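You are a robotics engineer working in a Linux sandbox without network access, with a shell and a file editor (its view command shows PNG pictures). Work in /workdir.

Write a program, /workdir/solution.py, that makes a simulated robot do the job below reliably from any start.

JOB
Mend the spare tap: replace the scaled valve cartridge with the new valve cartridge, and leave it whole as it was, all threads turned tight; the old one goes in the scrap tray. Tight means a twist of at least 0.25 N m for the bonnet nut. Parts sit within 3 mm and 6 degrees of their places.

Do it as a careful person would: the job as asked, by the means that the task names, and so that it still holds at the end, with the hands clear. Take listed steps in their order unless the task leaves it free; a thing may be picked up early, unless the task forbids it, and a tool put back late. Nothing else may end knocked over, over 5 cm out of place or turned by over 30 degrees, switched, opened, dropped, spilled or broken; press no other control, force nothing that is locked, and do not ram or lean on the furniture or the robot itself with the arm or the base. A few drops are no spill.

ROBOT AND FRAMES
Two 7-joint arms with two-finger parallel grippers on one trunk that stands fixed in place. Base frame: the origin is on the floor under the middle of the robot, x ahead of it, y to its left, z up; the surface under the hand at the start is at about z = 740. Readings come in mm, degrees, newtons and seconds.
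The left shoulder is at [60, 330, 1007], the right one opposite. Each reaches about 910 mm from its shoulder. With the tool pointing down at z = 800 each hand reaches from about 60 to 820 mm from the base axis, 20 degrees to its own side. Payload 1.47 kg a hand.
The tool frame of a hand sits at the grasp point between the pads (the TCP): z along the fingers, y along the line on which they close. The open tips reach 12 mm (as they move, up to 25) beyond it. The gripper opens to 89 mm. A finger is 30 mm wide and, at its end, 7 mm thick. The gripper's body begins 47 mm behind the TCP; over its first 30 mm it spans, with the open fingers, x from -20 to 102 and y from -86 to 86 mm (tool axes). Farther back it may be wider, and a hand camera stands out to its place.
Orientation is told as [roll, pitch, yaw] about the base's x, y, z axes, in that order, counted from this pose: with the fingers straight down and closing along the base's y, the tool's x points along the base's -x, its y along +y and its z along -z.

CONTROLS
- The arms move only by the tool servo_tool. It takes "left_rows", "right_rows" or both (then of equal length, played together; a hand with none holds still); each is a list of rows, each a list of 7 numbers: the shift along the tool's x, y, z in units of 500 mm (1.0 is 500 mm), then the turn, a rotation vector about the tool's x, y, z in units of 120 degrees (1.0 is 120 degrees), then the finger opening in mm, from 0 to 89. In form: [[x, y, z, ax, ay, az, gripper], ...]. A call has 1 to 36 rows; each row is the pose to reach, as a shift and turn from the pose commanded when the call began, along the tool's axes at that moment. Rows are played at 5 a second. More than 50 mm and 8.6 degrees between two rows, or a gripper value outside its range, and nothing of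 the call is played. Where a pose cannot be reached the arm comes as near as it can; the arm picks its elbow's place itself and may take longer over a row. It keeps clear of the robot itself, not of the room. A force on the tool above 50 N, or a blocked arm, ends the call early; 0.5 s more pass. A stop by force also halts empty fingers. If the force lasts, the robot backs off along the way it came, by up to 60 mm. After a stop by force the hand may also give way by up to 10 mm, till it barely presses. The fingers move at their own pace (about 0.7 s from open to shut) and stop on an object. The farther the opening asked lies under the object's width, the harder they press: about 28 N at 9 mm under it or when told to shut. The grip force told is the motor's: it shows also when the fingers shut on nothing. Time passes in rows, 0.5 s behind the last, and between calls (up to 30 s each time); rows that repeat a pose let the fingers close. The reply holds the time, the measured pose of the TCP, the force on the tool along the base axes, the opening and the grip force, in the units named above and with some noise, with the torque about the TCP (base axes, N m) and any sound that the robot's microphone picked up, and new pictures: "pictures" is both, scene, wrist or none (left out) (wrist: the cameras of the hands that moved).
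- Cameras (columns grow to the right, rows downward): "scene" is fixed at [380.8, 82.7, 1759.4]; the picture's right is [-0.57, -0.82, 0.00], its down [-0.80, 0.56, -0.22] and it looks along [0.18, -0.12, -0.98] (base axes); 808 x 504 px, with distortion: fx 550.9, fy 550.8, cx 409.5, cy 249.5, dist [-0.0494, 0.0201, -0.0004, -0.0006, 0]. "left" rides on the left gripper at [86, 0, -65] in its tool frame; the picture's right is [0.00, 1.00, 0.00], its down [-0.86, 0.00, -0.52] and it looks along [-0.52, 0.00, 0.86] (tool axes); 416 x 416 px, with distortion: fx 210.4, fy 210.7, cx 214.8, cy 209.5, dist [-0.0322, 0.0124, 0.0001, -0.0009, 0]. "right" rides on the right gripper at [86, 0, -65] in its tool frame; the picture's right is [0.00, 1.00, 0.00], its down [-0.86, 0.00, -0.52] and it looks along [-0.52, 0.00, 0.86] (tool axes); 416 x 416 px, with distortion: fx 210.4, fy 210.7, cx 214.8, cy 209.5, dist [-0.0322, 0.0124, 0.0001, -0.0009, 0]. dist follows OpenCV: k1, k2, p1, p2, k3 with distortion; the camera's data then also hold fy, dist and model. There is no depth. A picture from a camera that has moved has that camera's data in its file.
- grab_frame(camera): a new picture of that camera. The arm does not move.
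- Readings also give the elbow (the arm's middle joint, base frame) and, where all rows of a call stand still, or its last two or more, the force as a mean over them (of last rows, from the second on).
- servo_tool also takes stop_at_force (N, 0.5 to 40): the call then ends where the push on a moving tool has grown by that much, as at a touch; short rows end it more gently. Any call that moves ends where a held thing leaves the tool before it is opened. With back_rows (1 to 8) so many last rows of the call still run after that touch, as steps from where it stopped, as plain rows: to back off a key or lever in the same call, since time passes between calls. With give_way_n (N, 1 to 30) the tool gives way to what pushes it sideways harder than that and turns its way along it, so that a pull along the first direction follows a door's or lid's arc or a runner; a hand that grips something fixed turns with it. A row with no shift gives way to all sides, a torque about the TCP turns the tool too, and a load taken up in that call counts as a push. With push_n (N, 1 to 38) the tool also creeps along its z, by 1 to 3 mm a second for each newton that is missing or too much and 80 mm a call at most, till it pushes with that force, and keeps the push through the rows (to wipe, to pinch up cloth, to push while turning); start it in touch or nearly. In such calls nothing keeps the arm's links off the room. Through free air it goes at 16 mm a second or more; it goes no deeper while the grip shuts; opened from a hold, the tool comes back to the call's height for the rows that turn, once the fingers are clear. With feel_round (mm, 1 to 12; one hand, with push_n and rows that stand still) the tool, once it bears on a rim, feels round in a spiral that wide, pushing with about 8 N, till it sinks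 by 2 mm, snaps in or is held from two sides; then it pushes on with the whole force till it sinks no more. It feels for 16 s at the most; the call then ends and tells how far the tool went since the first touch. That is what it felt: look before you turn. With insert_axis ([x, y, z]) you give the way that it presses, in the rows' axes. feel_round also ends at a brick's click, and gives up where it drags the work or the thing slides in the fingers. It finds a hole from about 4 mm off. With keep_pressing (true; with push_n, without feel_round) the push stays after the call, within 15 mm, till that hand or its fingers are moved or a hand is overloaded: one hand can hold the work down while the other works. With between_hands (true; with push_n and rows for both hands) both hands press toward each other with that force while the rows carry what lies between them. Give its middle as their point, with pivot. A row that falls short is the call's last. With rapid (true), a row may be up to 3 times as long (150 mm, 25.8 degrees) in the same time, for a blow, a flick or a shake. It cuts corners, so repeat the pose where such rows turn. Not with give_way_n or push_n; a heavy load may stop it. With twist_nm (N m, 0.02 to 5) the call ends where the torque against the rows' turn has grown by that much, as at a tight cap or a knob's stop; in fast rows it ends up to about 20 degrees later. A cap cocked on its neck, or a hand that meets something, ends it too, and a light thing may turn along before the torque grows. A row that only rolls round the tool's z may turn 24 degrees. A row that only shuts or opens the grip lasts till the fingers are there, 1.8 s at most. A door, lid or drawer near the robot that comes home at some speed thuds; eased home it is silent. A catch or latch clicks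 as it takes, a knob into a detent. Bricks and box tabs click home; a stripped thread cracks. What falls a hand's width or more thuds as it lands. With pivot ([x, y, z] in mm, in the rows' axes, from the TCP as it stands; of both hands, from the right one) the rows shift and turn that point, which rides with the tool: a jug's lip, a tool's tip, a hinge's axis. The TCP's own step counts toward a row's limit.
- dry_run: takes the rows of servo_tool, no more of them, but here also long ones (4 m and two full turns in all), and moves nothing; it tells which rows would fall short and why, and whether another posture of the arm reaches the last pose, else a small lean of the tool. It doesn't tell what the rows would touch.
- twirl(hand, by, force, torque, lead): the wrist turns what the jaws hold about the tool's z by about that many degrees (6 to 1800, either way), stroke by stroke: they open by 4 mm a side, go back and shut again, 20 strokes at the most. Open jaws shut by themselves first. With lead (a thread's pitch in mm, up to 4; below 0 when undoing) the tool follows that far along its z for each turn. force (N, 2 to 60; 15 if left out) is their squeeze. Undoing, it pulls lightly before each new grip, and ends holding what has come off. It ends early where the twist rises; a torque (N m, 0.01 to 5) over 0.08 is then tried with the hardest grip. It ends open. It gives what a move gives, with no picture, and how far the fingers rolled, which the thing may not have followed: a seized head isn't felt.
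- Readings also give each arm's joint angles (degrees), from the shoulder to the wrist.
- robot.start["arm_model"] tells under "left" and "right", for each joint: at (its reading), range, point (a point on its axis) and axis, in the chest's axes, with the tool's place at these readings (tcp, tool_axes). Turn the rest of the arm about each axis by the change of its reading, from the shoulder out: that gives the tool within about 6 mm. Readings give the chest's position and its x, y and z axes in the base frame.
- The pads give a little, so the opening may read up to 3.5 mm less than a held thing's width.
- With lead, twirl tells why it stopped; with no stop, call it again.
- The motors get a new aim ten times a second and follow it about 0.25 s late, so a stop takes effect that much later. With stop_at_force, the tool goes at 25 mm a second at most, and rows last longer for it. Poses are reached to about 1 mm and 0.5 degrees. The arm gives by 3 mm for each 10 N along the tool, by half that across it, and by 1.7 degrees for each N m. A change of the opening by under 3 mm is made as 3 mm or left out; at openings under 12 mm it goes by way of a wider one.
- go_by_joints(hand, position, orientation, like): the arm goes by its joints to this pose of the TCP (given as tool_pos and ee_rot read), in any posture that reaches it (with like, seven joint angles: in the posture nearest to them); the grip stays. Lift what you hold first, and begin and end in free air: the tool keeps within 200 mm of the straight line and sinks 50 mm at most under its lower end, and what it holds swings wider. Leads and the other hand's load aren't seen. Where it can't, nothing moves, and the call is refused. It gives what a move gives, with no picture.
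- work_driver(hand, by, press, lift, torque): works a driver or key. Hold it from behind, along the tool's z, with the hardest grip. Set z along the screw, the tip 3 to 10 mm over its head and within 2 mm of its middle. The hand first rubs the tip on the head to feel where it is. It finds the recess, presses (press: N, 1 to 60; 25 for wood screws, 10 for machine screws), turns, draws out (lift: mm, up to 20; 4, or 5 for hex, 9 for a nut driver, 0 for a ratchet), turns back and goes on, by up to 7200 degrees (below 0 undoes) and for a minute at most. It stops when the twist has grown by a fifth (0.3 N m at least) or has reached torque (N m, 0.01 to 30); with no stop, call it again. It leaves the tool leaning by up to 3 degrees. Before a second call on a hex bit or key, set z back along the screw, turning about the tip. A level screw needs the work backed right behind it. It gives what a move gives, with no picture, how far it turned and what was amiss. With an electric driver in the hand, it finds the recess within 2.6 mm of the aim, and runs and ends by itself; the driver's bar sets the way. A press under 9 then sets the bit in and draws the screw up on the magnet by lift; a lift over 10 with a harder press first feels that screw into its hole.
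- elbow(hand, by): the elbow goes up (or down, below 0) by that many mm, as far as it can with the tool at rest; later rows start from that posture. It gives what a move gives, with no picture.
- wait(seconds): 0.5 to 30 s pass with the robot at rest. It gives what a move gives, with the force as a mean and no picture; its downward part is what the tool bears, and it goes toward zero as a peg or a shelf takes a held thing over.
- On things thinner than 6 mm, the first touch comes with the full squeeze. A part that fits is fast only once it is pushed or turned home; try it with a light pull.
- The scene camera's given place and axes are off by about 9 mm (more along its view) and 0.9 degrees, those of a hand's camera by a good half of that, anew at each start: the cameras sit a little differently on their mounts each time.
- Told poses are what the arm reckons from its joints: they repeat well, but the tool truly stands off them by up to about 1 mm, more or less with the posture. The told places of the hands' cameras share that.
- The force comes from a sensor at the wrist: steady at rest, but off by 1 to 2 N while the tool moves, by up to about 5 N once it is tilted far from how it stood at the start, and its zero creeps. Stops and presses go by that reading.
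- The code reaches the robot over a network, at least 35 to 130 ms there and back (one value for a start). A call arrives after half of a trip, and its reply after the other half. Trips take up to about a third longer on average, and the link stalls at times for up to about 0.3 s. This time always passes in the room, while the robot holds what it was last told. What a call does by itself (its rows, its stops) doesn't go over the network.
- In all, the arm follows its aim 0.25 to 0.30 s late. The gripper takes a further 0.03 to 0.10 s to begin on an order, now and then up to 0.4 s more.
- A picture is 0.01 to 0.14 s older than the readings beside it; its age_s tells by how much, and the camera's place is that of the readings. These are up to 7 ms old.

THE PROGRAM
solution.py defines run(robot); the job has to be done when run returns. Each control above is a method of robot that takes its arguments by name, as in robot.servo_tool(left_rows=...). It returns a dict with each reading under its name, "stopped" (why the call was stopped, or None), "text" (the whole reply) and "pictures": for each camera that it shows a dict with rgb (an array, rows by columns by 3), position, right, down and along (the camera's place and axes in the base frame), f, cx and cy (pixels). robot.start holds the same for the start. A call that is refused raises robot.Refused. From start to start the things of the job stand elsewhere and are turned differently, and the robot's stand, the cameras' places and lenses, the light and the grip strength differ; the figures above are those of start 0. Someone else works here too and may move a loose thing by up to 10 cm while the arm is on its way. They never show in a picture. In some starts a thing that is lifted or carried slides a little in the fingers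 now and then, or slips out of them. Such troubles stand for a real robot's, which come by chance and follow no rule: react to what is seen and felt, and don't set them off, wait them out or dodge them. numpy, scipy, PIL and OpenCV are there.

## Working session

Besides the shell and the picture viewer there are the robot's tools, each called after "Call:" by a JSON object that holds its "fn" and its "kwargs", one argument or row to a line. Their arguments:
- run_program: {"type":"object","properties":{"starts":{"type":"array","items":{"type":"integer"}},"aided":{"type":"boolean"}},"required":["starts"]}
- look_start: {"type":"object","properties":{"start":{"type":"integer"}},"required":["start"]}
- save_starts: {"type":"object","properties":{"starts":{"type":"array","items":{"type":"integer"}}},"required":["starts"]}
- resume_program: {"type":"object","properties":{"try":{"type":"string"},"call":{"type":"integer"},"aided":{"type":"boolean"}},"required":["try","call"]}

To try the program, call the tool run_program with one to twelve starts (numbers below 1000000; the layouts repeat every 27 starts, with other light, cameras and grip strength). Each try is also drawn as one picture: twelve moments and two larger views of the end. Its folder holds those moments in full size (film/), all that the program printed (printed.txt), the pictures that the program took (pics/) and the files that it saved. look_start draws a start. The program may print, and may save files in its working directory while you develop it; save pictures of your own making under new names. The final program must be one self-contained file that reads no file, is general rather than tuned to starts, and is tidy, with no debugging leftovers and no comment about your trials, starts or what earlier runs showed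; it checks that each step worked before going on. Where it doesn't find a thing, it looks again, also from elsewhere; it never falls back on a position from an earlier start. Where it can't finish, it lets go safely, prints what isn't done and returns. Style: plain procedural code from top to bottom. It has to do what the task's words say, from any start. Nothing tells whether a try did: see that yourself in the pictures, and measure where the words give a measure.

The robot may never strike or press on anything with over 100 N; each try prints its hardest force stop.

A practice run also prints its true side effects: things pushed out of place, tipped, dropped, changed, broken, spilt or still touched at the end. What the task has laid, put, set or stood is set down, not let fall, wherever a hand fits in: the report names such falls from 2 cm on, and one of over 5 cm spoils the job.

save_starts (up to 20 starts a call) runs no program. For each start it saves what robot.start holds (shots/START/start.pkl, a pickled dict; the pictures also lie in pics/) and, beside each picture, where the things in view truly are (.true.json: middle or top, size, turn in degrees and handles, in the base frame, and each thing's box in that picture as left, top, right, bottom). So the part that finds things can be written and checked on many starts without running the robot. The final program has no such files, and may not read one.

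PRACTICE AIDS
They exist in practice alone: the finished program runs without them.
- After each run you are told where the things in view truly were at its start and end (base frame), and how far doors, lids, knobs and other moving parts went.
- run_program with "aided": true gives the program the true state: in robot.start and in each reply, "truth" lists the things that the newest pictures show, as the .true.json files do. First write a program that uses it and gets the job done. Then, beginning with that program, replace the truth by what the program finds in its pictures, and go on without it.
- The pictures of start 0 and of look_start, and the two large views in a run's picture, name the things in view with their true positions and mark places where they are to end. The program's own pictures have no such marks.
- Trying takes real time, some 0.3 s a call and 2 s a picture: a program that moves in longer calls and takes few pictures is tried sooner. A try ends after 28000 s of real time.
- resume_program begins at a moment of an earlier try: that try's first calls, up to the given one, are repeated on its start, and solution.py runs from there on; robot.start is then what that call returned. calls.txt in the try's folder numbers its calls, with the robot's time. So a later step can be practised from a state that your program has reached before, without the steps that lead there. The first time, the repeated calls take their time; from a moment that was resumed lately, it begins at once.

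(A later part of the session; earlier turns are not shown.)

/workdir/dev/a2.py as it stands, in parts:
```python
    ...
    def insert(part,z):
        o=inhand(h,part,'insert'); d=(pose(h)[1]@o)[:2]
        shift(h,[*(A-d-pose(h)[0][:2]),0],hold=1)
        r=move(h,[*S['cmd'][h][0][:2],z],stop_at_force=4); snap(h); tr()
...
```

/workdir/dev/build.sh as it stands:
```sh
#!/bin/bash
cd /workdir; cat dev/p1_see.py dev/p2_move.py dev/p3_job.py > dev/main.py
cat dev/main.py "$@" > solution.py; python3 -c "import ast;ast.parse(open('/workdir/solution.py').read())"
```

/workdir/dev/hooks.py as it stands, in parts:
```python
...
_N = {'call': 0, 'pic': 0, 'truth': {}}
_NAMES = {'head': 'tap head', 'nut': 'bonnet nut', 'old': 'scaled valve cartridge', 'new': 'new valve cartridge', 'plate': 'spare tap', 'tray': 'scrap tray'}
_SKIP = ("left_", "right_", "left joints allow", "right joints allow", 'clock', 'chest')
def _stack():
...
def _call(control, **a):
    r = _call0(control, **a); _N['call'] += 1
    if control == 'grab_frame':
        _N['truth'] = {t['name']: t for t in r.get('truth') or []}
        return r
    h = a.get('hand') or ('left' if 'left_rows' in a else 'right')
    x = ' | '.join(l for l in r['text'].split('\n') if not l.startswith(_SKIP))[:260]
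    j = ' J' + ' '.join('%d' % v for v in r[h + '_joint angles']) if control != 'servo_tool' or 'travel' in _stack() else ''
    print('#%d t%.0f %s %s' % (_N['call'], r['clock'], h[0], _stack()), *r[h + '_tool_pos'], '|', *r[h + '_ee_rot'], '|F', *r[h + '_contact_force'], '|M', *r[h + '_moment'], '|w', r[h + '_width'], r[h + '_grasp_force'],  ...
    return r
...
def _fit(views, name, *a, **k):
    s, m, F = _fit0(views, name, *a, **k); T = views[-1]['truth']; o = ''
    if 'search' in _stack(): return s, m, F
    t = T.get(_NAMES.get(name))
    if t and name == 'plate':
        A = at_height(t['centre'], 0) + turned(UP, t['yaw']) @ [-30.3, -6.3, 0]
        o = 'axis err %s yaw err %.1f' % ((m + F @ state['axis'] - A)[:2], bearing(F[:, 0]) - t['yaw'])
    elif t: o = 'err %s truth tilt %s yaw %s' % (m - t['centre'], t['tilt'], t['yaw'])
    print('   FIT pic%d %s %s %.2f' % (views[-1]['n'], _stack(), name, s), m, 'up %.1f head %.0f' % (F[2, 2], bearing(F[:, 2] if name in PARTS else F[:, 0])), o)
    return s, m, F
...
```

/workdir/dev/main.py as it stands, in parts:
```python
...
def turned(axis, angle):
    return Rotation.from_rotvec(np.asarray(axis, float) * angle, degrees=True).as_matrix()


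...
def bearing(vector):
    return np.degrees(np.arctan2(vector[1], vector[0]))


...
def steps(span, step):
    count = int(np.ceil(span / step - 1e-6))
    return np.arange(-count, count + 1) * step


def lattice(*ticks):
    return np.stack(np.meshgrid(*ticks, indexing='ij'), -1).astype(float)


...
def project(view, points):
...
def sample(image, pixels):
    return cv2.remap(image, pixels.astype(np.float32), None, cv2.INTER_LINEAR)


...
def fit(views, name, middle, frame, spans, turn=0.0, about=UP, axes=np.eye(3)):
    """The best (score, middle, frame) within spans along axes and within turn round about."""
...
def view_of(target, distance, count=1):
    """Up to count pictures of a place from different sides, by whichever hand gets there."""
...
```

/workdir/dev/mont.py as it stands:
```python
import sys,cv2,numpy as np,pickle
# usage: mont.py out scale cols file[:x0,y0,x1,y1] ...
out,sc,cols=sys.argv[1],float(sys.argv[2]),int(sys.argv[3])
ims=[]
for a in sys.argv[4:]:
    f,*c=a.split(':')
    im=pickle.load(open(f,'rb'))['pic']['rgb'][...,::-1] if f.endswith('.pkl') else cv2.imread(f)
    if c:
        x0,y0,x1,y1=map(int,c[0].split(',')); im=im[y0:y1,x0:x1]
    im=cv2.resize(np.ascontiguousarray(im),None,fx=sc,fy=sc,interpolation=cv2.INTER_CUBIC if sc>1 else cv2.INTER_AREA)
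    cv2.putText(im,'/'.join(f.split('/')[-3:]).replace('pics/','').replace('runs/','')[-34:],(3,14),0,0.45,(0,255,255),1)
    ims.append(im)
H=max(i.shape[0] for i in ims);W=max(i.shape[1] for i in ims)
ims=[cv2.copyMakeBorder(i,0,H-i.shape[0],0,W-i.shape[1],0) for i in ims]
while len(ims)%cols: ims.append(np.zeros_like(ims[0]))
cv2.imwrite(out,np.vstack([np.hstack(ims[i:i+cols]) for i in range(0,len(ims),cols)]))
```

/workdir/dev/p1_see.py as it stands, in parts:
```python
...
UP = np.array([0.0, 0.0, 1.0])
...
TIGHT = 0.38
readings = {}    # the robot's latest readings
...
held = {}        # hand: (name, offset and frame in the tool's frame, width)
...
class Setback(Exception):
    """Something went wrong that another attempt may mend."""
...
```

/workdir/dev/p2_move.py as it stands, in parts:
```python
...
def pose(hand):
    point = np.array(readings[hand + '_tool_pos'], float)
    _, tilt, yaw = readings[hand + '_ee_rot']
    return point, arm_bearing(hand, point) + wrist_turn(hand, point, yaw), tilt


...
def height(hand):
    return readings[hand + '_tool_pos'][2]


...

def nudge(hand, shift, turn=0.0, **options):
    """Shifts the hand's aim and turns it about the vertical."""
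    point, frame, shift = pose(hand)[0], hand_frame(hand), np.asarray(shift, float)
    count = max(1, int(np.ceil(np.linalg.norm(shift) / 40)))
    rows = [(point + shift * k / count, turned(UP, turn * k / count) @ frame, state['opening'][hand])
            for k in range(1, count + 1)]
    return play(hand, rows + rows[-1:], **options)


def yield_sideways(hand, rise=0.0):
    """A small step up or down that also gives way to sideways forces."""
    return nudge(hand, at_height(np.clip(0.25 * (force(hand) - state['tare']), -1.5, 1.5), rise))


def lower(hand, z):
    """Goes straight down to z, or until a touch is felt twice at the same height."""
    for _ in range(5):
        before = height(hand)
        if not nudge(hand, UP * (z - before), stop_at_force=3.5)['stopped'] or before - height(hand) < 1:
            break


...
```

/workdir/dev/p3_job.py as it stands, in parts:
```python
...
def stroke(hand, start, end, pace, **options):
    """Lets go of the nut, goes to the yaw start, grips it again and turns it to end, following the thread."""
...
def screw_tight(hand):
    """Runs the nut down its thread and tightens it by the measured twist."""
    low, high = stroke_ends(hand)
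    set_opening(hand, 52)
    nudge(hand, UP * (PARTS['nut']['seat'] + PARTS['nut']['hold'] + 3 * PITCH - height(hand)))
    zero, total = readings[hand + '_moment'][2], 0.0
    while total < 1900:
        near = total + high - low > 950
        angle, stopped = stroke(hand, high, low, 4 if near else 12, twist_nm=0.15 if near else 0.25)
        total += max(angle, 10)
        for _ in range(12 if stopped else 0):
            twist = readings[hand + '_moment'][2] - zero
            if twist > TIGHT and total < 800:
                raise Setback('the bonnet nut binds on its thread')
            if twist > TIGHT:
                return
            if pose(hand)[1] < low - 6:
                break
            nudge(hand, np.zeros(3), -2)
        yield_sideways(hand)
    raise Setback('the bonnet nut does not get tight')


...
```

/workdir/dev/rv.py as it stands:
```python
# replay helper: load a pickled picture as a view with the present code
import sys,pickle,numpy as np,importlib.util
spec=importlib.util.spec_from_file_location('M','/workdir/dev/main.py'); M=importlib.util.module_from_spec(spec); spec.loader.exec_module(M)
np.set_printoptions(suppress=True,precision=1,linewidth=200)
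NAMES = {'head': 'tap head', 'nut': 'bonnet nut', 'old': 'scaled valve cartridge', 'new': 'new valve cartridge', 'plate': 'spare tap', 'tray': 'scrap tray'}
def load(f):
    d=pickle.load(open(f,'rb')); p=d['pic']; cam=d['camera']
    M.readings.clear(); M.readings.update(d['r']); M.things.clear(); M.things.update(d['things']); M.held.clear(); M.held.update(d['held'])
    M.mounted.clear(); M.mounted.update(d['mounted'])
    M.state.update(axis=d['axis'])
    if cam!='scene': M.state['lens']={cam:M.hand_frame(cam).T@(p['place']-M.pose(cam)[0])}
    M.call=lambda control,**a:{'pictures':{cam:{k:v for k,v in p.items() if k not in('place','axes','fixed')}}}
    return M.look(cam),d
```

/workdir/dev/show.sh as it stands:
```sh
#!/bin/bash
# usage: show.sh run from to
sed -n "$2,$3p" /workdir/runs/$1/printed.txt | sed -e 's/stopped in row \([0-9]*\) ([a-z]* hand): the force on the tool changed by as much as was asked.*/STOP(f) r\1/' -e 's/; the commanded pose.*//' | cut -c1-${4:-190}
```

```bash
cd /workdir; cat > dev/ed.py <<'E'
def sub(f, a, b):
    f={1:'/workdir/dev/p1_see.py',2:'/workdir/dev/p2_move.py',3:'/workdir/dev/p3_job.py'}.get(f,f)
    s=open(f).read(); assert s.count(a)==1, (f,a,s.count(a)); open(f,'w').write(s.replace(a,b))
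E
cd dev; python3 - <<'E'
from ed import sub
sub(2,'''    """Goes straight down to z, or until a touch is felt twice at the same height."""
    for _ in range(5):
        before = height(hand)
        if not nudge(hand, UP * (z - before), stop_at_force=3.5)['stopped'] or before - height(hand) < 1:
            break
''','''    """Goes slowly straight down to z, or until a touch is felt twice at the same height."""
    for _ in range(6):
        before = height(hand)
        stopped = nudge(hand, UP * max(z - before, -80), pace=2.5, stop_at_force=3.5)['stopped']
        if before - height(hand) < 1 if stopped else before - z < 80:
            break
''')
sub(2,'''def nudge(hand, shift, turn=0.0, **options):
    """Shifts the hand's aim and turns it about the vertical."""''','''def nudge(hand, shift, turn=0.0, pace=40.0, **options):
    """Shifts the hand's aim, by at most pace in a row, and turns it about the vertical."""''')
sub(2,"np.linalg.norm(shift) / 40)))\n    rows","np.linalg.norm(shift) / pace)))\n    rows")
sub(3,'''    zero, total = readings[hand + '_moment'][2], 0.0
    while total < 1900:
        near = total + high - low > 950
        angle, stopped = stroke(hand, high, low, 4 if near else 12, twist_nm=0.15 if near else 0.25)
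        total += max(angle, 10)
        for _ in range(12 if stopped else 0):
            twist = readings[hand + '_moment'][2] - zero
            if twist > TIGHT and total < 800:
                raise Setback('the bonnet nut binds on its thread')
            if twist > TIGHT:
                return
            if pose(hand)[1] < low - 6:
                break
            nudge(hand, np.zeros(3), -2)
        yield_sideways(hand)
    raise Setback('the bonnet nut does not get tight')
''','''    zero, total, twist, stops = readings[hand + '_moment'][2], 0.0, 0.0, 0
    while total < 1900 and stops < 6 and twist < TIGHT:
        near = total + high - low > 950
        angle, stopped = stroke(hand, high, low, 4 if near else 12, twist_nm=0.15 if near else 0.25)
        total, stops = total + angle, stops + bool(stopped)
        for _ in range(16 if stopped else 0):
            twist = max(twist, readings[hand + '_moment'][2] - zero)
            if twist > TIGHT or pose(hand)[1] < low - 6:
                break
            nudge(hand, np.zeros(3), -2)
        if twist < TIGHT:
            yield_sideways(hand)
    if twist < 0.8 * TIGHT or total < 800:
        raise Setback('the bonnet nut does not run down its thread and get tight')
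''')
s=open('hooks.py').read()
s=s.replace("_SKIP = (","import builtins as _b\n_LOG = open('log.txt', 'w', buffering=1)\ndef _log(*a): _b.print(*a, file=_LOG)\ndef print(*a):\n    _log(*a)\n    if not a[0].startswith('Done'): _b.print('[#%d]' % _N['call'], *a)\n_SKIP = (")
s=s.replace("    print('#%d t","    _log('#%d t").replace("    print('   FIT","    _log('   FIT").replace("'clock', 'chest')","'clock', 'chest', 'stops so far')")
open('hooks.py','w').write(s)
E
cat > hooks_drop.py <<'E'

# ---- development: lets parts fall, to exercise the recovery
_rng = np.random.default_rng()
_DROPS = {'head': 1, 'nut': 1, 'old': 1, 'new': 1}
_P = {'head': 0.15, 'nut': 0.15, 'old': 0.22, 'new': 0.35}
_play0 = play
def _play(hand, rows, **o):
    f = _sys._getframe(1)
    if hand in held and not o and _DROPS[held[hand][0]] and len(rows) > 2 and f.f_code.co_name == 'move' and _rng.random() < _P[held[hand][0]]:
        name = held[hand][0]; _DROPS[name] -= 1
        k = _rng.integers(1, len(rows)); w = held[hand][3]
        rows = rows[:k] + [(p, F, w + 5) for p, F, _ in rows[k:k + 2]]
        rows += [(*rows[-1][:2], w + 5), (*rows[-1][:2], 0)]
        print('DROP %s at %s' % (name, rows[k][0]))
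    return _play0(hand, rows, **o)
play = _play
E
sed -i 's#/printed.txt#/log.txt#' show.sh; cd ..; dev/build.sh dev/hooks.py dev/hooks_drop.py
```

```text
(no output)
```

Call:
{"fn": "run_program", "kwargs": {
  "starts": [10,11,12,13],
  "aided": true
}}

```text
start 10: the program ran to its end; ended at 297 s after 181 calls; force stops 0; side effects: none; picture: runs/019_start10/film.png
truly, at the start (base frame, mm): spare tap middle [685.0, -178.0, 845.0], turned -114.0 degrees; new valve cartridge middle [643.0, -401.0, 772.0], turned 84.0 degrees; tap head middle [691.0, -148.0, 827.0], turned -114.0 degrees; scrap top [614.0, 85.0, 744.0], turned -111.0 degrees; scrap tray middle [614.0, 85.0, 755.0], turned -111.0 degrees
truly, at the end (base frame, mm): spare tap middle [685.0, -178.0, 845.0], turned -114.0 degrees; new valve cartridge middle [669.0, -292.0, 753.0], turned -80.0 degrees; bonnet nut middle [500.0, -179.0, 754.0], turned -134.0 degrees; tap head middle [520.0, -57.0, 769.0], turned -114.0 degrees; scaled valve cartridge middle [607.0, 86.0, 772.0], turned -142.0 degrees; scrap top [614.0, 85.0, 744.0], turned -111.0 degrees; spares tray middle [669.0, -434.0, 746.0], turned -96.0 degrees; red tea towel middle [686.0, 276.0, 762.0], its own corners [[726.0, 258.0, 741.0], [781.0, 189.0, 784.0], [626.0, 251.0, 741.0], [687.0, 393.0, 741.0]], 21% lying open
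[#148] DROP new at [ 558.  -218.4  900. ]
[#149] Setback: the new cartridge slipped out of the fingers.
[#179] Stopped: no hand can take the new cartridge where it lies. Not done: put the new cartridge in; screw the bonnet nut on tight; press the tap head on.

start 11: the program ran to its end; ended at 279 s after 160 calls; force stops 0; side effects: none; picture: runs/019_start11/film.png
truly, at the start (base frame, mm): spare tap middle [679.0, 31.0, 845.0], turned -109.0 degrees; new valve cartridge middle [727.0, -220.0, 772.0], turned 105.0 degrees; tap head middle [683.0, 61.0, 827.0], turned -109.0 degrees; scrap top [819.0, 284.0, 744.0], turned -88.0 degrees
truly, at the end (base frame, mm): spare tap middle [679.0, 31.0, 845.0], turned -109.0 degrees; new valve cartridge middle [727.0, -220.0, 772.0], turned 105.0 degrees; bonnet nut middle [460.0, 41.0, 754.0], turned -67.0 degrees; tap head middle [540.0, 142.0, 769.0], turned -109.0 degrees; scaled valve cartridge middle [731.0, 207.0, 753.0], turned -171.0 degrees; scrap top [819.0, 284.0, 744.0], turned -88.0 degrees; red tea towel middle [786.0, 476.0, 762.0], its own corners [[826.0, 458.0, 741.0], [881.0, 389.0, 784.0], [726.0, 451.0, 741.0], [786.0, 593.0, 741.0]], 21% lying open
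[#145] DROP old at [747.5 228.  854. ]
[#146] Setback: the old cartridge slipped out of the fingers.
[#158] Stopped: no hand can take the old cartridge where it lies. Not done: put the old cartridge in the scrap tray; put the new cartridge in; screw the bonnet nut on tight; press the tap head on.

start 12: the program ran to its end; ended at 633 s after 369 calls; force stops 0; side effects: none; picture: runs/019_start12/film.png
truly, at the start (base frame, mm): spare tap middle [647.0, -100.0, 845.0], turned -78.0 degrees; new valve cartridge middle [642.0, -350.0, 772.0], turned 87.0 degrees; tap head middle [635.0, -72.0, 827.0], turned -78.0 degrees; scrap top [694.0, 135.0, 744.0], turned -106.0 degrees
truly, at the end (base frame, mm): spare tap middle [647.0, -100.0, 845.0], turned -78.0 degrees; new valve cartridge middle [634.0, -72.0, 820.0], turned -82.0 degrees; bonnet nut middle [467.0, -98.0, 754.0], turned 82.0 degrees; tap head middle [410.0, -83.0, 769.0], turned -58.0 degrees; scaled valve cartridge middle [694.0, 135.0, 772.0], turned -163.0 degrees; scrap top [694.0, 135.0, 744.0], turned -106.0 degrees; spares tray middle [671.0, -382.0, 746.0], turned -93.0 degrees; red tea towel middle [686.0, 325.0, 762.0], its own corners [[727.0, 307.0, 741.0], [781.0, 238.0, 784.0], [626.0, 301.0, 741.0], [687.0, 442.0, 741.0]], 21% lying open
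[#152] DROP old at [485.5   2.9 854. ]
[#153] Setback: the old cartridge slipped out of the fingers.
[#203] DROP new at [ 529.  -153.7  900. ]
[#204] Setback: the new cartridge slipped out of the fingers.
[#294] DROP nut at [635.4 -69.9 900. ]
[#295] Setback: the bonnet nut slipped out of the fingers.
[#306] Setback: the bonnet nut is not on the tap.
[#366] Stopped: the bonnet nut was not found. Not done: screw the bonnet nut on tight; press the tap head on.

start 13: the program ran to its end; ended at 420 s after 229 calls; force stops 0; side effects: st valve old on the floor; st valve old was dropped, not set down; picture: runs/019_start13/film.png
truly, at the start (base frame, mm): spare tap middle [602.0, -74.0, 845.0], turned -95.0 degrees; new valve cartridge middle [677.0, -303.0, 772.0], turned 89.0 degrees; tap head middle [598.0, -44.0, 827.0], turned -95.0 degrees; scrap top [676.0, 165.0, 744.0], turned -65.0 degrees; scrap tray middle [676.0, 165.0, 755.0], turned -65.0 degrees; spares tray middle [706.0, -334.0, 746.0], turned -91.0 degrees
truly, at the end (base frame, mm): spare tap middle [602.0, -74.0, 845.0], turned -94.0 degrees; new valve cartridge middle [677.0, -303.0, 772.0], turned 89.0 degrees; bonnet nut middle [484.0, 157.0, 754.0], turned 99.0 degrees; tap head middle [440.0, 2.0, 769.0], turned -94.0 degrees; scrap top [676.0, 165.0, 744.0], turned -65.0 degrees; red tea towel middle [736.0, 376.0, 762.0], its own corners [[776.0, 358.0, 741.0], [831.0, 289.0, 784.0], [676.0, 351.0, 741.0], [736.0, 493.0, 741.0]], 21% lying open; spares tray middle [706.0, -334.0, 746.0], turned -91.0 degrees
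[#101] DROP nut at [493.1  51.8 852.6]
[#102] Setback: the bonnet nut slipped out of the fingers.
[#164] DROP old at [559.7  52.7 893.2]
[#165] Setback: the old cartridge slipped out of the fingers.
[#227] Stopped: the old cartridge was not found. Not done: put the old cartridge in the scrap tray; put the new cartridge in; screw the bonnet nut on tight; press the tap head on.
```

```bash
cd /workdir; sleep 5; for s in 10 11; do n=$(grep -n DROP runs/019_start$s/log.txt | tail -1 | cut -d: -f1); dev/show.sh 019_start$s $n $((n+60)) 170 | grep -v "travel/move\|set_opening"; echo; done; ls runs/019_start10 | tail -22 | head -17
```

```text
DROP new at [ 558.  -218.4  900. ]
Setback: the new cartridge slipped out of the fingers.
   FIT pic18 fetch/locate/study new 0.57 [511.  -64.8 768. ] up 1.0 head 0 err [-158.   227.2   15. ] truth tilt 90 yaw -80.0
   FIT pic18 fetch/locate/study new 0.61 [505.  -72.1 752.5] up 0.0 head 150 err [-164.   219.9   -0.5] truth tilt 90 yaw -80.0
#159 t256 r overviews/rest/take_home_posture 550.4 -449.7 1089.4 | 0.1 -0.1 60.1 |F 0.2 -0.1 0.1 |M 0.04 0.03 0.01 |w 88.8 0.0  J-11 5 -2 90 0 84 106 
   FIT pic21 fetch/locate/study new 0.45 [ 695.9 -152.5  780. ] up 1.0 head 0 err [ 26.9 139.5  27. ] truth tilt 90 yaw -80.0
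   FIT pic21 fetch/locate/study new 0.47 [ 649.7 -184.3  764.5] up 0.0 head 154 err [-19.3 107.7  11.5] truth tilt 90 yaw -80.0
   FIT pic23 fetch/locate/study new 0.65 [512.8 -55.6 768. ] up 1.0 head 0 err [-156.2  236.4   15. ] truth tilt 90 yaw -80.0
   FIT pic23 fetch/locate/study new 0.59 [510.3 -72.4 752.5] up 0.0 head -83 err [-158.7  219.6   -0.5] truth tilt 90 yaw -80.0
   FIT pic25 fetch/locate/study new 1.10 [ 654.8 -294.3  768. ] up 1.0 head 0 err [-14.2  -2.3  15. ] truth tilt 90 yaw -80.0
   FIT pic25 fetch/locate/study new 1.24 [ 653.  -293.9  752.5] up 0.0 head -170 err [-16.   -1.9  -0.5] truth tilt 90 yaw -80.0
Stopped: no hand can take the new cartridge where it lies. Not done: put the new cartridge in; screw the bonnet nut on tight; press the tap head on.
#181 t297 r rest/take_home_posture 549.4 -450.4 1089.8 | 0.0 0.1 60.0 |F -0.1 0.0 0.3 |M 0.03 -0.01 0.0 |w 88.8 0.1  J-16 5 3 90 0 84 106 

DROP old at [747.5 228.  854. ]
Setback: the old cartridge slipped out of the fingers.
#153 t264 l overviews/rest/take_home_posture 550.7 449.8 1089.6 | -0.1 0.1 -60.1 |F -0.4 0.3 0.2 |M -0.04 -0.06 0.01 |w 88.8 0.0  J-22 5 8 89 -1 84 106 
   FIT pic18 scrap/locate/study old 0.73 [728.2 221.8 768. ] up 1.0 head 0 err [-2.8 14.8 15. ] truth tilt 90 yaw -171.0
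   FIT pic18 scrap/locate/study old 1.15 [730.2 206.8 752.5] up 0.0 head -82 err [-0.8 -0.2 -0.5] truth tilt 90 yaw -171.0
Stopped: no hand can take the old cartridge where it lies. Not done: put the old cartridge in the scrap tray; put the new cartridge in; screw the bonnet nut on tight; pre
#160 t279 l rest/take_home_posture 549.7 450.4 1089.6 | 0.3 -0.1 -60.3 |F -0.3 0.1 0.3 |M -0.02 -0.03 0.01 |w 88.8 0.1  J-10 5 -3 90 0 83 105 

011_right_extract-visit_tap-see_tap.pkl
012_right_take_off-put_in_tray.pkl
013_right_put_in_tray-set_down-recheck.pkl
014_right_fetch-pick-recheck.pkl
015_right_fetch-pick-recheck.pkl
016_right_locate-likely_places-view_of.pkl
017_right_fetch-locate-view_of.pkl
018_right_fetch-locate-view_of.pkl
019_scene_locate-likely_places-overviews.pkl
020_right_fetch-locate-view_of.pkl
021_right_fetch-locate-view_of.pkl
022_right_fetch-locate-view_of.pkl
023_right_fetch-locate-view_of.pkl
024_right_fetch-locate-view_of.pkl
025_right_fetch-locate-view_of.pkl
calls.txt
film
```

```bash
cd /workdir; python3 dev/mont.py view/m.png 0.9 3 runs/019_start10/016*.pkl runs/019_start10/024*.pkl runs/019_start10/025*.pkl runs/019_start11/01[578]*.pkl; for s in 12 13; do n=$(grep -n DROP runs/019_start$s/log.txt | tail -1 | cut -d: -f1); dev/show.sh 019_start$s $((n-3)) $((n+22)) 170 | grep -v "travel/move\|set_opening"; echo; done
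```

```text
#292 t483 r fetch/pick/nudge 500.8 39.0 811.7 | -0.1 -0.2 -77.8 |F 0.0 0.1 -0.6 |M 0.0 0.01 -0.02 |w 38.8 27.9  
   FIT pic40 put_on/visit_tap/see_tap plate 1.53 [645.6 -99.3 752. ] up 1.0 head -77 axis err [0.9 1.8] yaw err 0.6
DROP nut at [635.4 -69.9 900. ]
#295 t488 r put_on/visit_tap/move 635.9 -70.9 899.7 | -0.1 -0.1 -77.3 |F -0.1 0.2 0.5 |M -0.03 -0.02 -0.02 |w 0.0 22.5  
Setback: the bonnet nut slipped out of the fingers.
#297 t490 r let_go/leave_tap/nudge 635.9 -70.9 899.7 | -0.1 -0.1 -77.3 |F 0.0 0.2 0.6 |M -0.02 -0.01 -0.02 |w 20.0 0.0  
#298 t491 r let_go/leave_tap/move 514.3 -55.0 900.3 | 0.1 -0.1 -77.4 |F 0.0 0.2 0.6 |M -0.02 -0.01 -0.02 |w 20.0 0.0  
   FIT pic41 extract/visit_tap/see_tap plate 1.57 [645.4 -99.1 752. ] up 1.0 head -77 axis err [0.7 2. ] yaw err 0.6
#301 t494 r extract/visit_tap/move 635.5 -70.3 900.2 | -0.1 -0.1 -77.4 |F -0.3 0.4 0.5 |M -0.05 -0.05 -0.02 |w 60.0 0.1  
   FIT pic42 extract/visit_tap/see_tap plate 1.76 [ 644.5 -101.4  752. ] up 1.0 head -78 axis err [ 0.1 -0.2] yaw err -0.0
#303 t495 r put_on/extract/move 634.7 -72.0 900.2 | 0.0 -0.1 -78.0 |F 0.1 0.2 0.5 |M -0.03 0.01 -0.02 |w 60.0 0.1  
#304 t502 r extract/lower/nudge 634.6 -71.8 832.4 | 0.0 -0.1 -77.9 |F 0.0 0.4 0.6 |M -0.05 0.0 -0.02 |w 60.0 0.0  
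Setback: the bonnet nut is not on the tap.
#307 t505 r let_go/leave_tap/nudge 634.9 -71.1 900.5 | 0.1 0.1 -78.4 |F 0.1 0.3 0.5 |M -0.04 0.01 -0.02 |w 60.0 0.1  
#308 t507 r let_go/leave_tap/move 513.0 -57.9 899.4 | 0.0 0.1 -78.0 |F -0.1 0.4 0.5 |M -0.05 -0.02 -0.01 |w 60.0 0.0  
#315 t519 r overviews/rest/take_home_posture 549.7 -450.4 1090.0 | -0.2 0.1 59.8 |F -0.3 0.5 0.5 |M -0.07 -0.04 -0.02 |w 88.8 0.1  J-10 5 -4 90 0 84 106 

#163 t276 l scrap/pick/nudge 419.7 -117.1 834.3 | 0.2 0.1 -94.4 |F -0.5 0.3 -0.3 |M -0.04 -0.08 0.0 |w 24.8 27.6  
DROP old at [559.7  52.7 893.2]
Setback: the old cartridge slipped out of the fingers.
#172 t294 l overviews/rest/take_home_posture 550.4 450.1 1090.5 | 0.0 0.1 -59.9 |F -0.5 0.0 0.1 |M 0.0 -0.07 0.0 |w 88.7 0.1  J-15 5 2 90 0 84 106 
   FIT pic20 scrap/locate/study old 0.70 [585.2 -33.1 780. ] up 1.0 head 0 
   FIT pic20 scrap/locate/study old 0.68 [604.  -28.  764.5] up 0.0 head -25 
   FIT pic22 scrap/locate/study old 0.37 [426.3  -5.5 768. ] up 1.0 head 0 
   FIT pic22 scrap/locate/study old 0.36 [436.5  -6.4 752.5] up 0.0 head -21 
```

View /workdir/view/m.png

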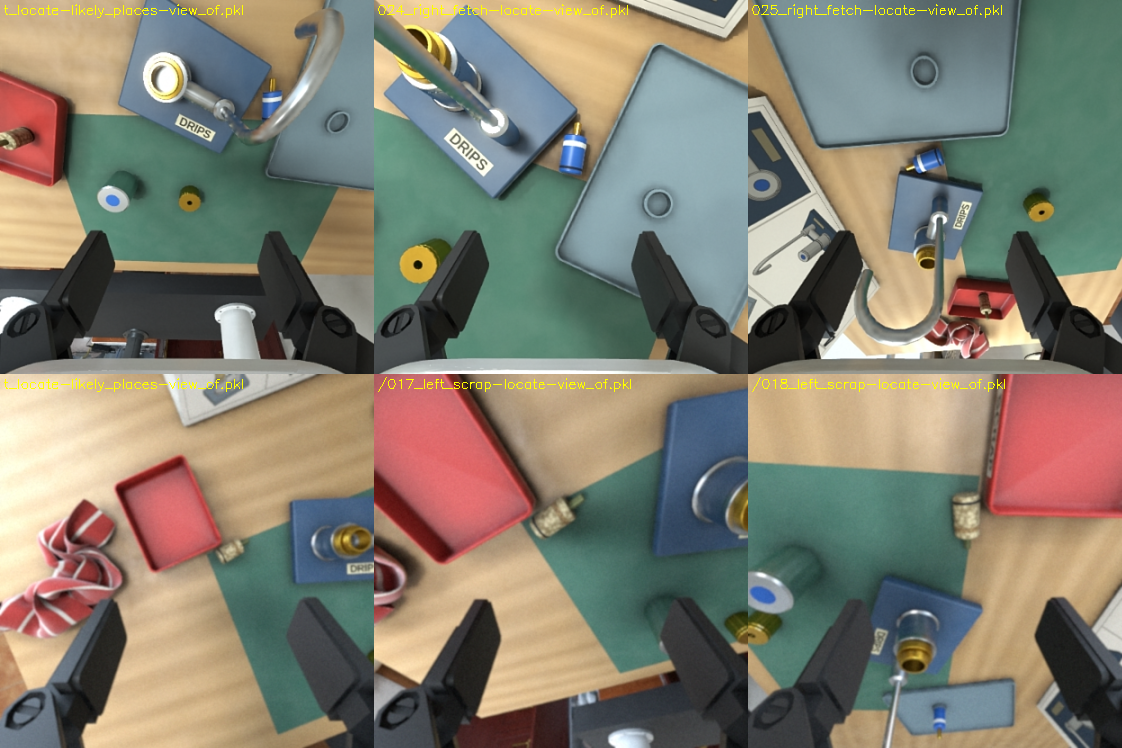

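```bash
cd /workdir; ls runs/019_start12/*.pkl | tail -22 | xargs -n1 basename | tr '\n' ' '; grep "FIT.*study" runs/019_start12/log.txt | cut -c1-150; python3 dev/mont.py view/m.png 0.9 3 runs/019_start12/04[3-6]*.pkl:0,0,560,504 runs/019_start13/020*.pkl runs/019_start13/018*.pkl:100,0,660,504
```

```text
042_right_extract-visit_tap-see_tap.pkl 043_right_locate-likely_places-view_of.pkl 044_scene_locate-likely_places-overviews.pkl 045_right_fetch-locate-view_of.pkl 046_right_fetch-locate-view_of.pkl 047_right_fetch-locate-view_of.pkl 048_right_fetch-locate-view_of.pkl 049_right_fetch-locate-view_of.pkl 050_right_fetch-locate-view_of.pkl 051_right_fetch-locate-view_of.pkl 052_right_fetch-locate-view_of.pkl 053_right_fetch-locate-view_of.pkl 054_right_fetch-locate-view_of.pkl 055_right_fetch-locate-view_of.pkl 056_right_fetch-locate-view_of.pkl 057_right_fetch-locate-view_of.pkl 058_right_fetch-locate-view_of.pkl 059_right_fetch-locate-view_of.pkl 060_right_fetch-locate-view_of.pkl 061_right_locate-likely_places-overviews.pkl 062_right_locate-likely_places-overviews.pkl 063_left_locate-likely_places-overviews.pkl    FIT pic18 scrap/locate/study old 1.61 [452.8 -11.1 768. ] up 1.0 head 0 err [-0.2  1.9  0. ] truth tilt 0 yaw -59.0
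   FIT pic18 scrap/locate/study old 0.82 [452.5 -15.4 752.5] up 0.0 head -102 err [ -0.5  -2.4 -15.5] truth tilt 0 yaw -59.0
   FIT pic27 fetch/locate/study new 0.61 [471.5 -83.2 768. ] up 1.0 head 0 err [-15.5  92.8  15. ] truth tilt 90 yaw 105.0
   FIT pic27 fetch/locate/study new 0.59 [465.3 -88.5 752.5] up 0.0 head 138 err [-21.7  87.5  -0.5] truth tilt 90 yaw 105.0
   FIT pic30 fetch/locate/study new 0.98 [ 505.  -170.9  768. ] up 1.0 head 0 err [18.   5.1 15. ] truth tilt 90 yaw 105.0
   FIT pic30 fetch/locate/study new 1.38 [ 486.9 -174.4  752.5] up 0.0 head -165 err [-0.1  1.6 -0.5] truth tilt 90 yaw 105.0
   FIT pic46 fetch/locate/study nut 0.64 [640.9 -86.  766.5] up 1.0 head 0 err [173.9  12.   12.5] truth tilt 0 yaw 82.0
   FIT pic46 fetch/locate/study nut 0.75 [642.3 -83.4 772. ] up 0.0 head 105 err [175.3  14.6  18. ] truth tilt 0 yaw 82.0
   FIT pic46 fetch/locate/study nut 0.66 [641.3 -81.7 766.5] up -1.0 head 0 err [174.3  16.3  12.5] truth tilt 0 yaw 82.0
   FIT pic48 fetch/locate/study nut 0.41 [ 602.2 -128.3  766.5] up 1.0 head 0 err [135.2 -30.3  12.5] truth tilt 0 yaw 82.0
   FIT pic48 fetch/locate/study nut 0.64 [ 608.2 -134.5  772. ] up 0.0 head 13 err [141.2 -36.5  18. ] truth tilt 0 yaw 82.0
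   FIT pic48 fetch/locate/study nut 0.42 [ 608.3 -123.8  766.5] up -1.0 head 0 err [141.3 -25.8  12.5] truth tilt 0 yaw 82.0
   FIT pic50 fetch/locate/study nut 1.50 [466.  -97.3 754.5] up 1.0 head 0 err [-1.   0.7  0.5] truth tilt 0 yaw 82.0
   FIT pic50 fetch/locate/study nut 1.02 [468.1 -96.4 760. ] up 0.0 head 69 err [1.1 1.6 6. ] truth tilt 0 yaw 82.0
   FIT pic50 fetch/locate/study nut 1.33 [465.4 -97.2 754.5] up -1.0 head 0 err [-1.6  0.8  0.5] truth tilt 0 yaw 82.0
   FIT pic52 fetch/locate/study nut 1.25 [466.9 -96.  754.5] up 1.0 head 0 err [-0.1  2.   0.5] truth tilt 0 yaw 82.0
   FIT pic52 fetch/locate/study nut 0.86 [467.6 -93.4 760. ] up 0.0 head 179 err [0.6 4.6 6. ] truth tilt 0 yaw 82.0
   FIT pic52 fetch/locate/study nut 1.05 [465.9 -96.5 754.5] up -1.0 head 0 err [-1.1  1.5  0.5] truth tilt 0 yaw 82.0
   FIT pic54 fetch/locate/study nut 0.44 [ 460.7 -110.1  754.5] up 1.0 head 0 err [ -6.3 -12.1   0.5] truth tilt 0 yaw 82.0
   FIT pic54 fetch/locate/study nut 0.54 [ 462.8 -109.1  760. ] up 0.0 head -35 err [ -4.2 -11.1   6. ] truth tilt 0 yaw 82.0
   FIT pic54 fetch/locate/study nut 0.46 [ 462.8 -110.1  754.5] up -1.0 head 0 err [ -4.2 -12.1   0.5] truth tilt 0 yaw 82.0
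   FIT pic56 fetch/locate/study nut 0.33 [401.9 -89.7 754.5] up 1.0 head 0 err [-65.1   8.3   0.5] truth tilt 0 yaw 82.0
   FIT pic56 fetch/locate/study nut 0.39 [ 448.4 -100.3  760. ] up 0.0 head 11 err [-18.6  -2.3   6. ] truth tilt 0 yaw 82.0
   FIT pic56 fetch/locate/study nut 0.32 [ 404.8 -105.8  754.5] up -1.0 head 0 err [-62.2  -7.8   0.5] truth tilt 0 yaw 82.0
   FIT pic58 fetch/locate/study nut 0.33 [ 395.9 -111.   754.5] up 1.0 head 0 err [-71.1 -13.    0.5] truth tilt 0 yaw 82.0
   FIT pic58 fetch/locate/study nut 0.34 [ 392.8 -114.   760. ] up 0.0 head -101 err [-74.2 -16.    6. ] truth tilt 0 yaw 82.0
   FIT pic58 fetch/locate/study nut 0.36 [ 396.4 -113.4  754.5] up -1.0 head 0 err [-70.6 -15.4   0.5] truth tilt 0 yaw 82.0
   FIT pic60 fetch/locate/study nut 0.36 [ 642.  -350.1  758.5] up 1.0 head 0 err [ 175.  -252.1    4.5] truth tilt 0 yaw 82.0
   FIT pic60 fetch/locate/study nut 0.33 [ 641.4 -350.   764. ] up 0.0 head 53 err [ 174.4 -252.    10. ] truth tilt 0 yaw 82.0
   FIT pic60 fetch/locate/study nut 0.30 [ 639.8 -354.1  758.5] up -1.0 head 0 err [ 172.8 -256.1    4.5] truth tilt 0 yaw 82.0Traceback (most recent call last):
  File "/workdir/dev/mont.py", line 7, in <module>
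    im=pickle.load(open(f,'rb'))['pic']['rgb'][...,::-1] if f.endswith('.pkl') else cv2.imread(f)
                   ~~~~^^^^^^^^
FileNotFoundError: [Errno 2] No such file or directory: 'runs/019_start12/04[3-6]*.pkl'
```

View /workdir/view/m.png

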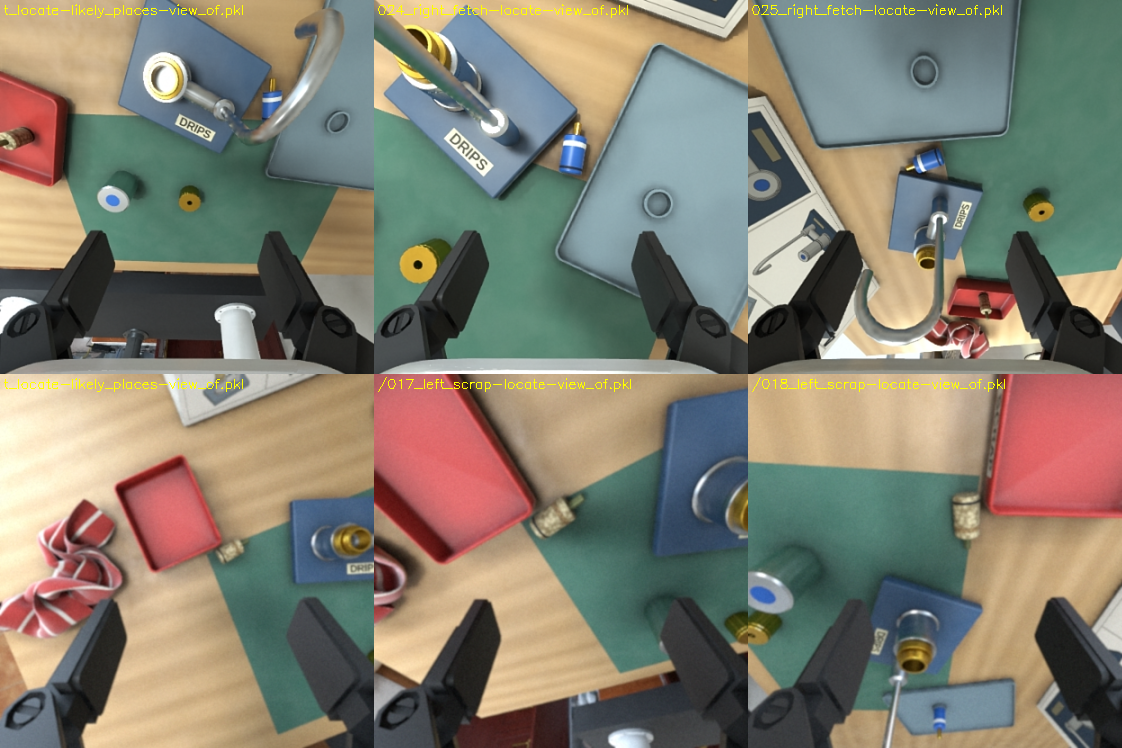

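```bash
cd /workdir; cat > dev/t4.py <<'E'
import glob,sys,time; sys.path.insert(0,'dev')
from rv import *
for f in sorted(glob.glob('runs/01[89]_start*/001_scene*.pkl')):
    v,d=load(f)
    t=d['truth'].get('spares tray')
    if not t: continue
    c=np.array(t['centre'],float); R=M.turned(M.UP,t['yaw'])
    pts=c+M.lattice(M.steps(60,5),M.steps(50,5),[0])[:,:,0]@R.T
    tint=np.median(M.sample(v['tint'],M.project(v,pts)).reshape(-1,2),0)
    n=d['truth'].get('new valve cartridge')
    print(f[5:17],t['size'],t['yaw'],np.round(tint,2).tolist(), n and R.T@(np.array(n['centre'])-c))
v1,d=load('runs/019_start10/024_right_fetch-locate-view_of.pkl'); v2,d=load('runs/019_start10/025_right_fetch-locate-view_of.pkl')
for h in (0,90,180,270):
    t=time.time()
    s=M.fit([v1,v2],'new',np.array([660,-280,752.5]),M.turned(M.UP,h)@M.turned([0,1,0],90),[45,45,0],45)
    print(h,round(s[0],2),s[1],M.bearing(s[2][:,2]),time.time()-t)
E
python3 dev/t4.py
```

```text
018_start1/0 [225.0, 270.0, 12.0] -83.0 [-0.10999999940395355, 0.019999999552965164] [-29.8 -29.6  26. ]
018_start3/0 [225.0, 270.0, 12.0] -84.0 [-0.1599999964237213, 0.05999999865889549] [-29.3 -30.1  26. ]
018_start4/0 [225.0, 270.0, 12.0] -103.0 [-0.09000000357627869, 0.03999999910593033] [-30.1 -29.5  26. ]
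018_start5/0 [225.0, 270.0, 12.0] -90.0 [-0.12999999523162842, 0.029999999329447746] [-30. -30.  26.]
018_start6/0 [225.0, 270.0, 12.0] -89.0 [-0.18000000715255737, 0.10000000149011612] [-30.5 -29.5  26. ]
018_start7/0 [225.0, 270.0, 12.0] -85.0 [-0.20000000298023224, 0.12999999523162842] [-29.7 -29.5  26. ]
018_start8/0 [225.0, 270.0, 12.0] -96.0 [-0.20000000298023224, 0.07000000029802322] [-30.1 -29.3  26. ]
018_start9/0 [225.0, 270.0, 12.0] -99.0 [-0.14000000059604645, 0.009999999776482582] [-29.7 -30.   26. ]
019_start10/ [225.0, 270.0, 12.0] -96.0 [-0.15000000596046448, 0.029999999329447746] [-30.1 -29.3  26. ]
019_start12/ [225.0, 270.0, 12.0] -93.0 [-0.1599999964237213, 0.05999999865889549] [-30.4 -30.6  26. ]
019_start13/ [225.0, 270.0, 12.0] -91.0 [-0.1899999976158142, 0.11999999731779099] [-30.5 -29.5  26. ]
0 1.29 [ 669.6 -291.   752.5] 10.217021599360345 0.23039960861206055
90 0.79 [ 653.4 -276.4  752.5] 102.66910678320683 0.22716212272644043
180 1.24 [ 652.9 -293.8  752.5] -169.78297840063965 0.25580739974975586
270 0.85 [ 654.8 -293.2  752.5] -81.00902099256292 0.23136687278747559
```

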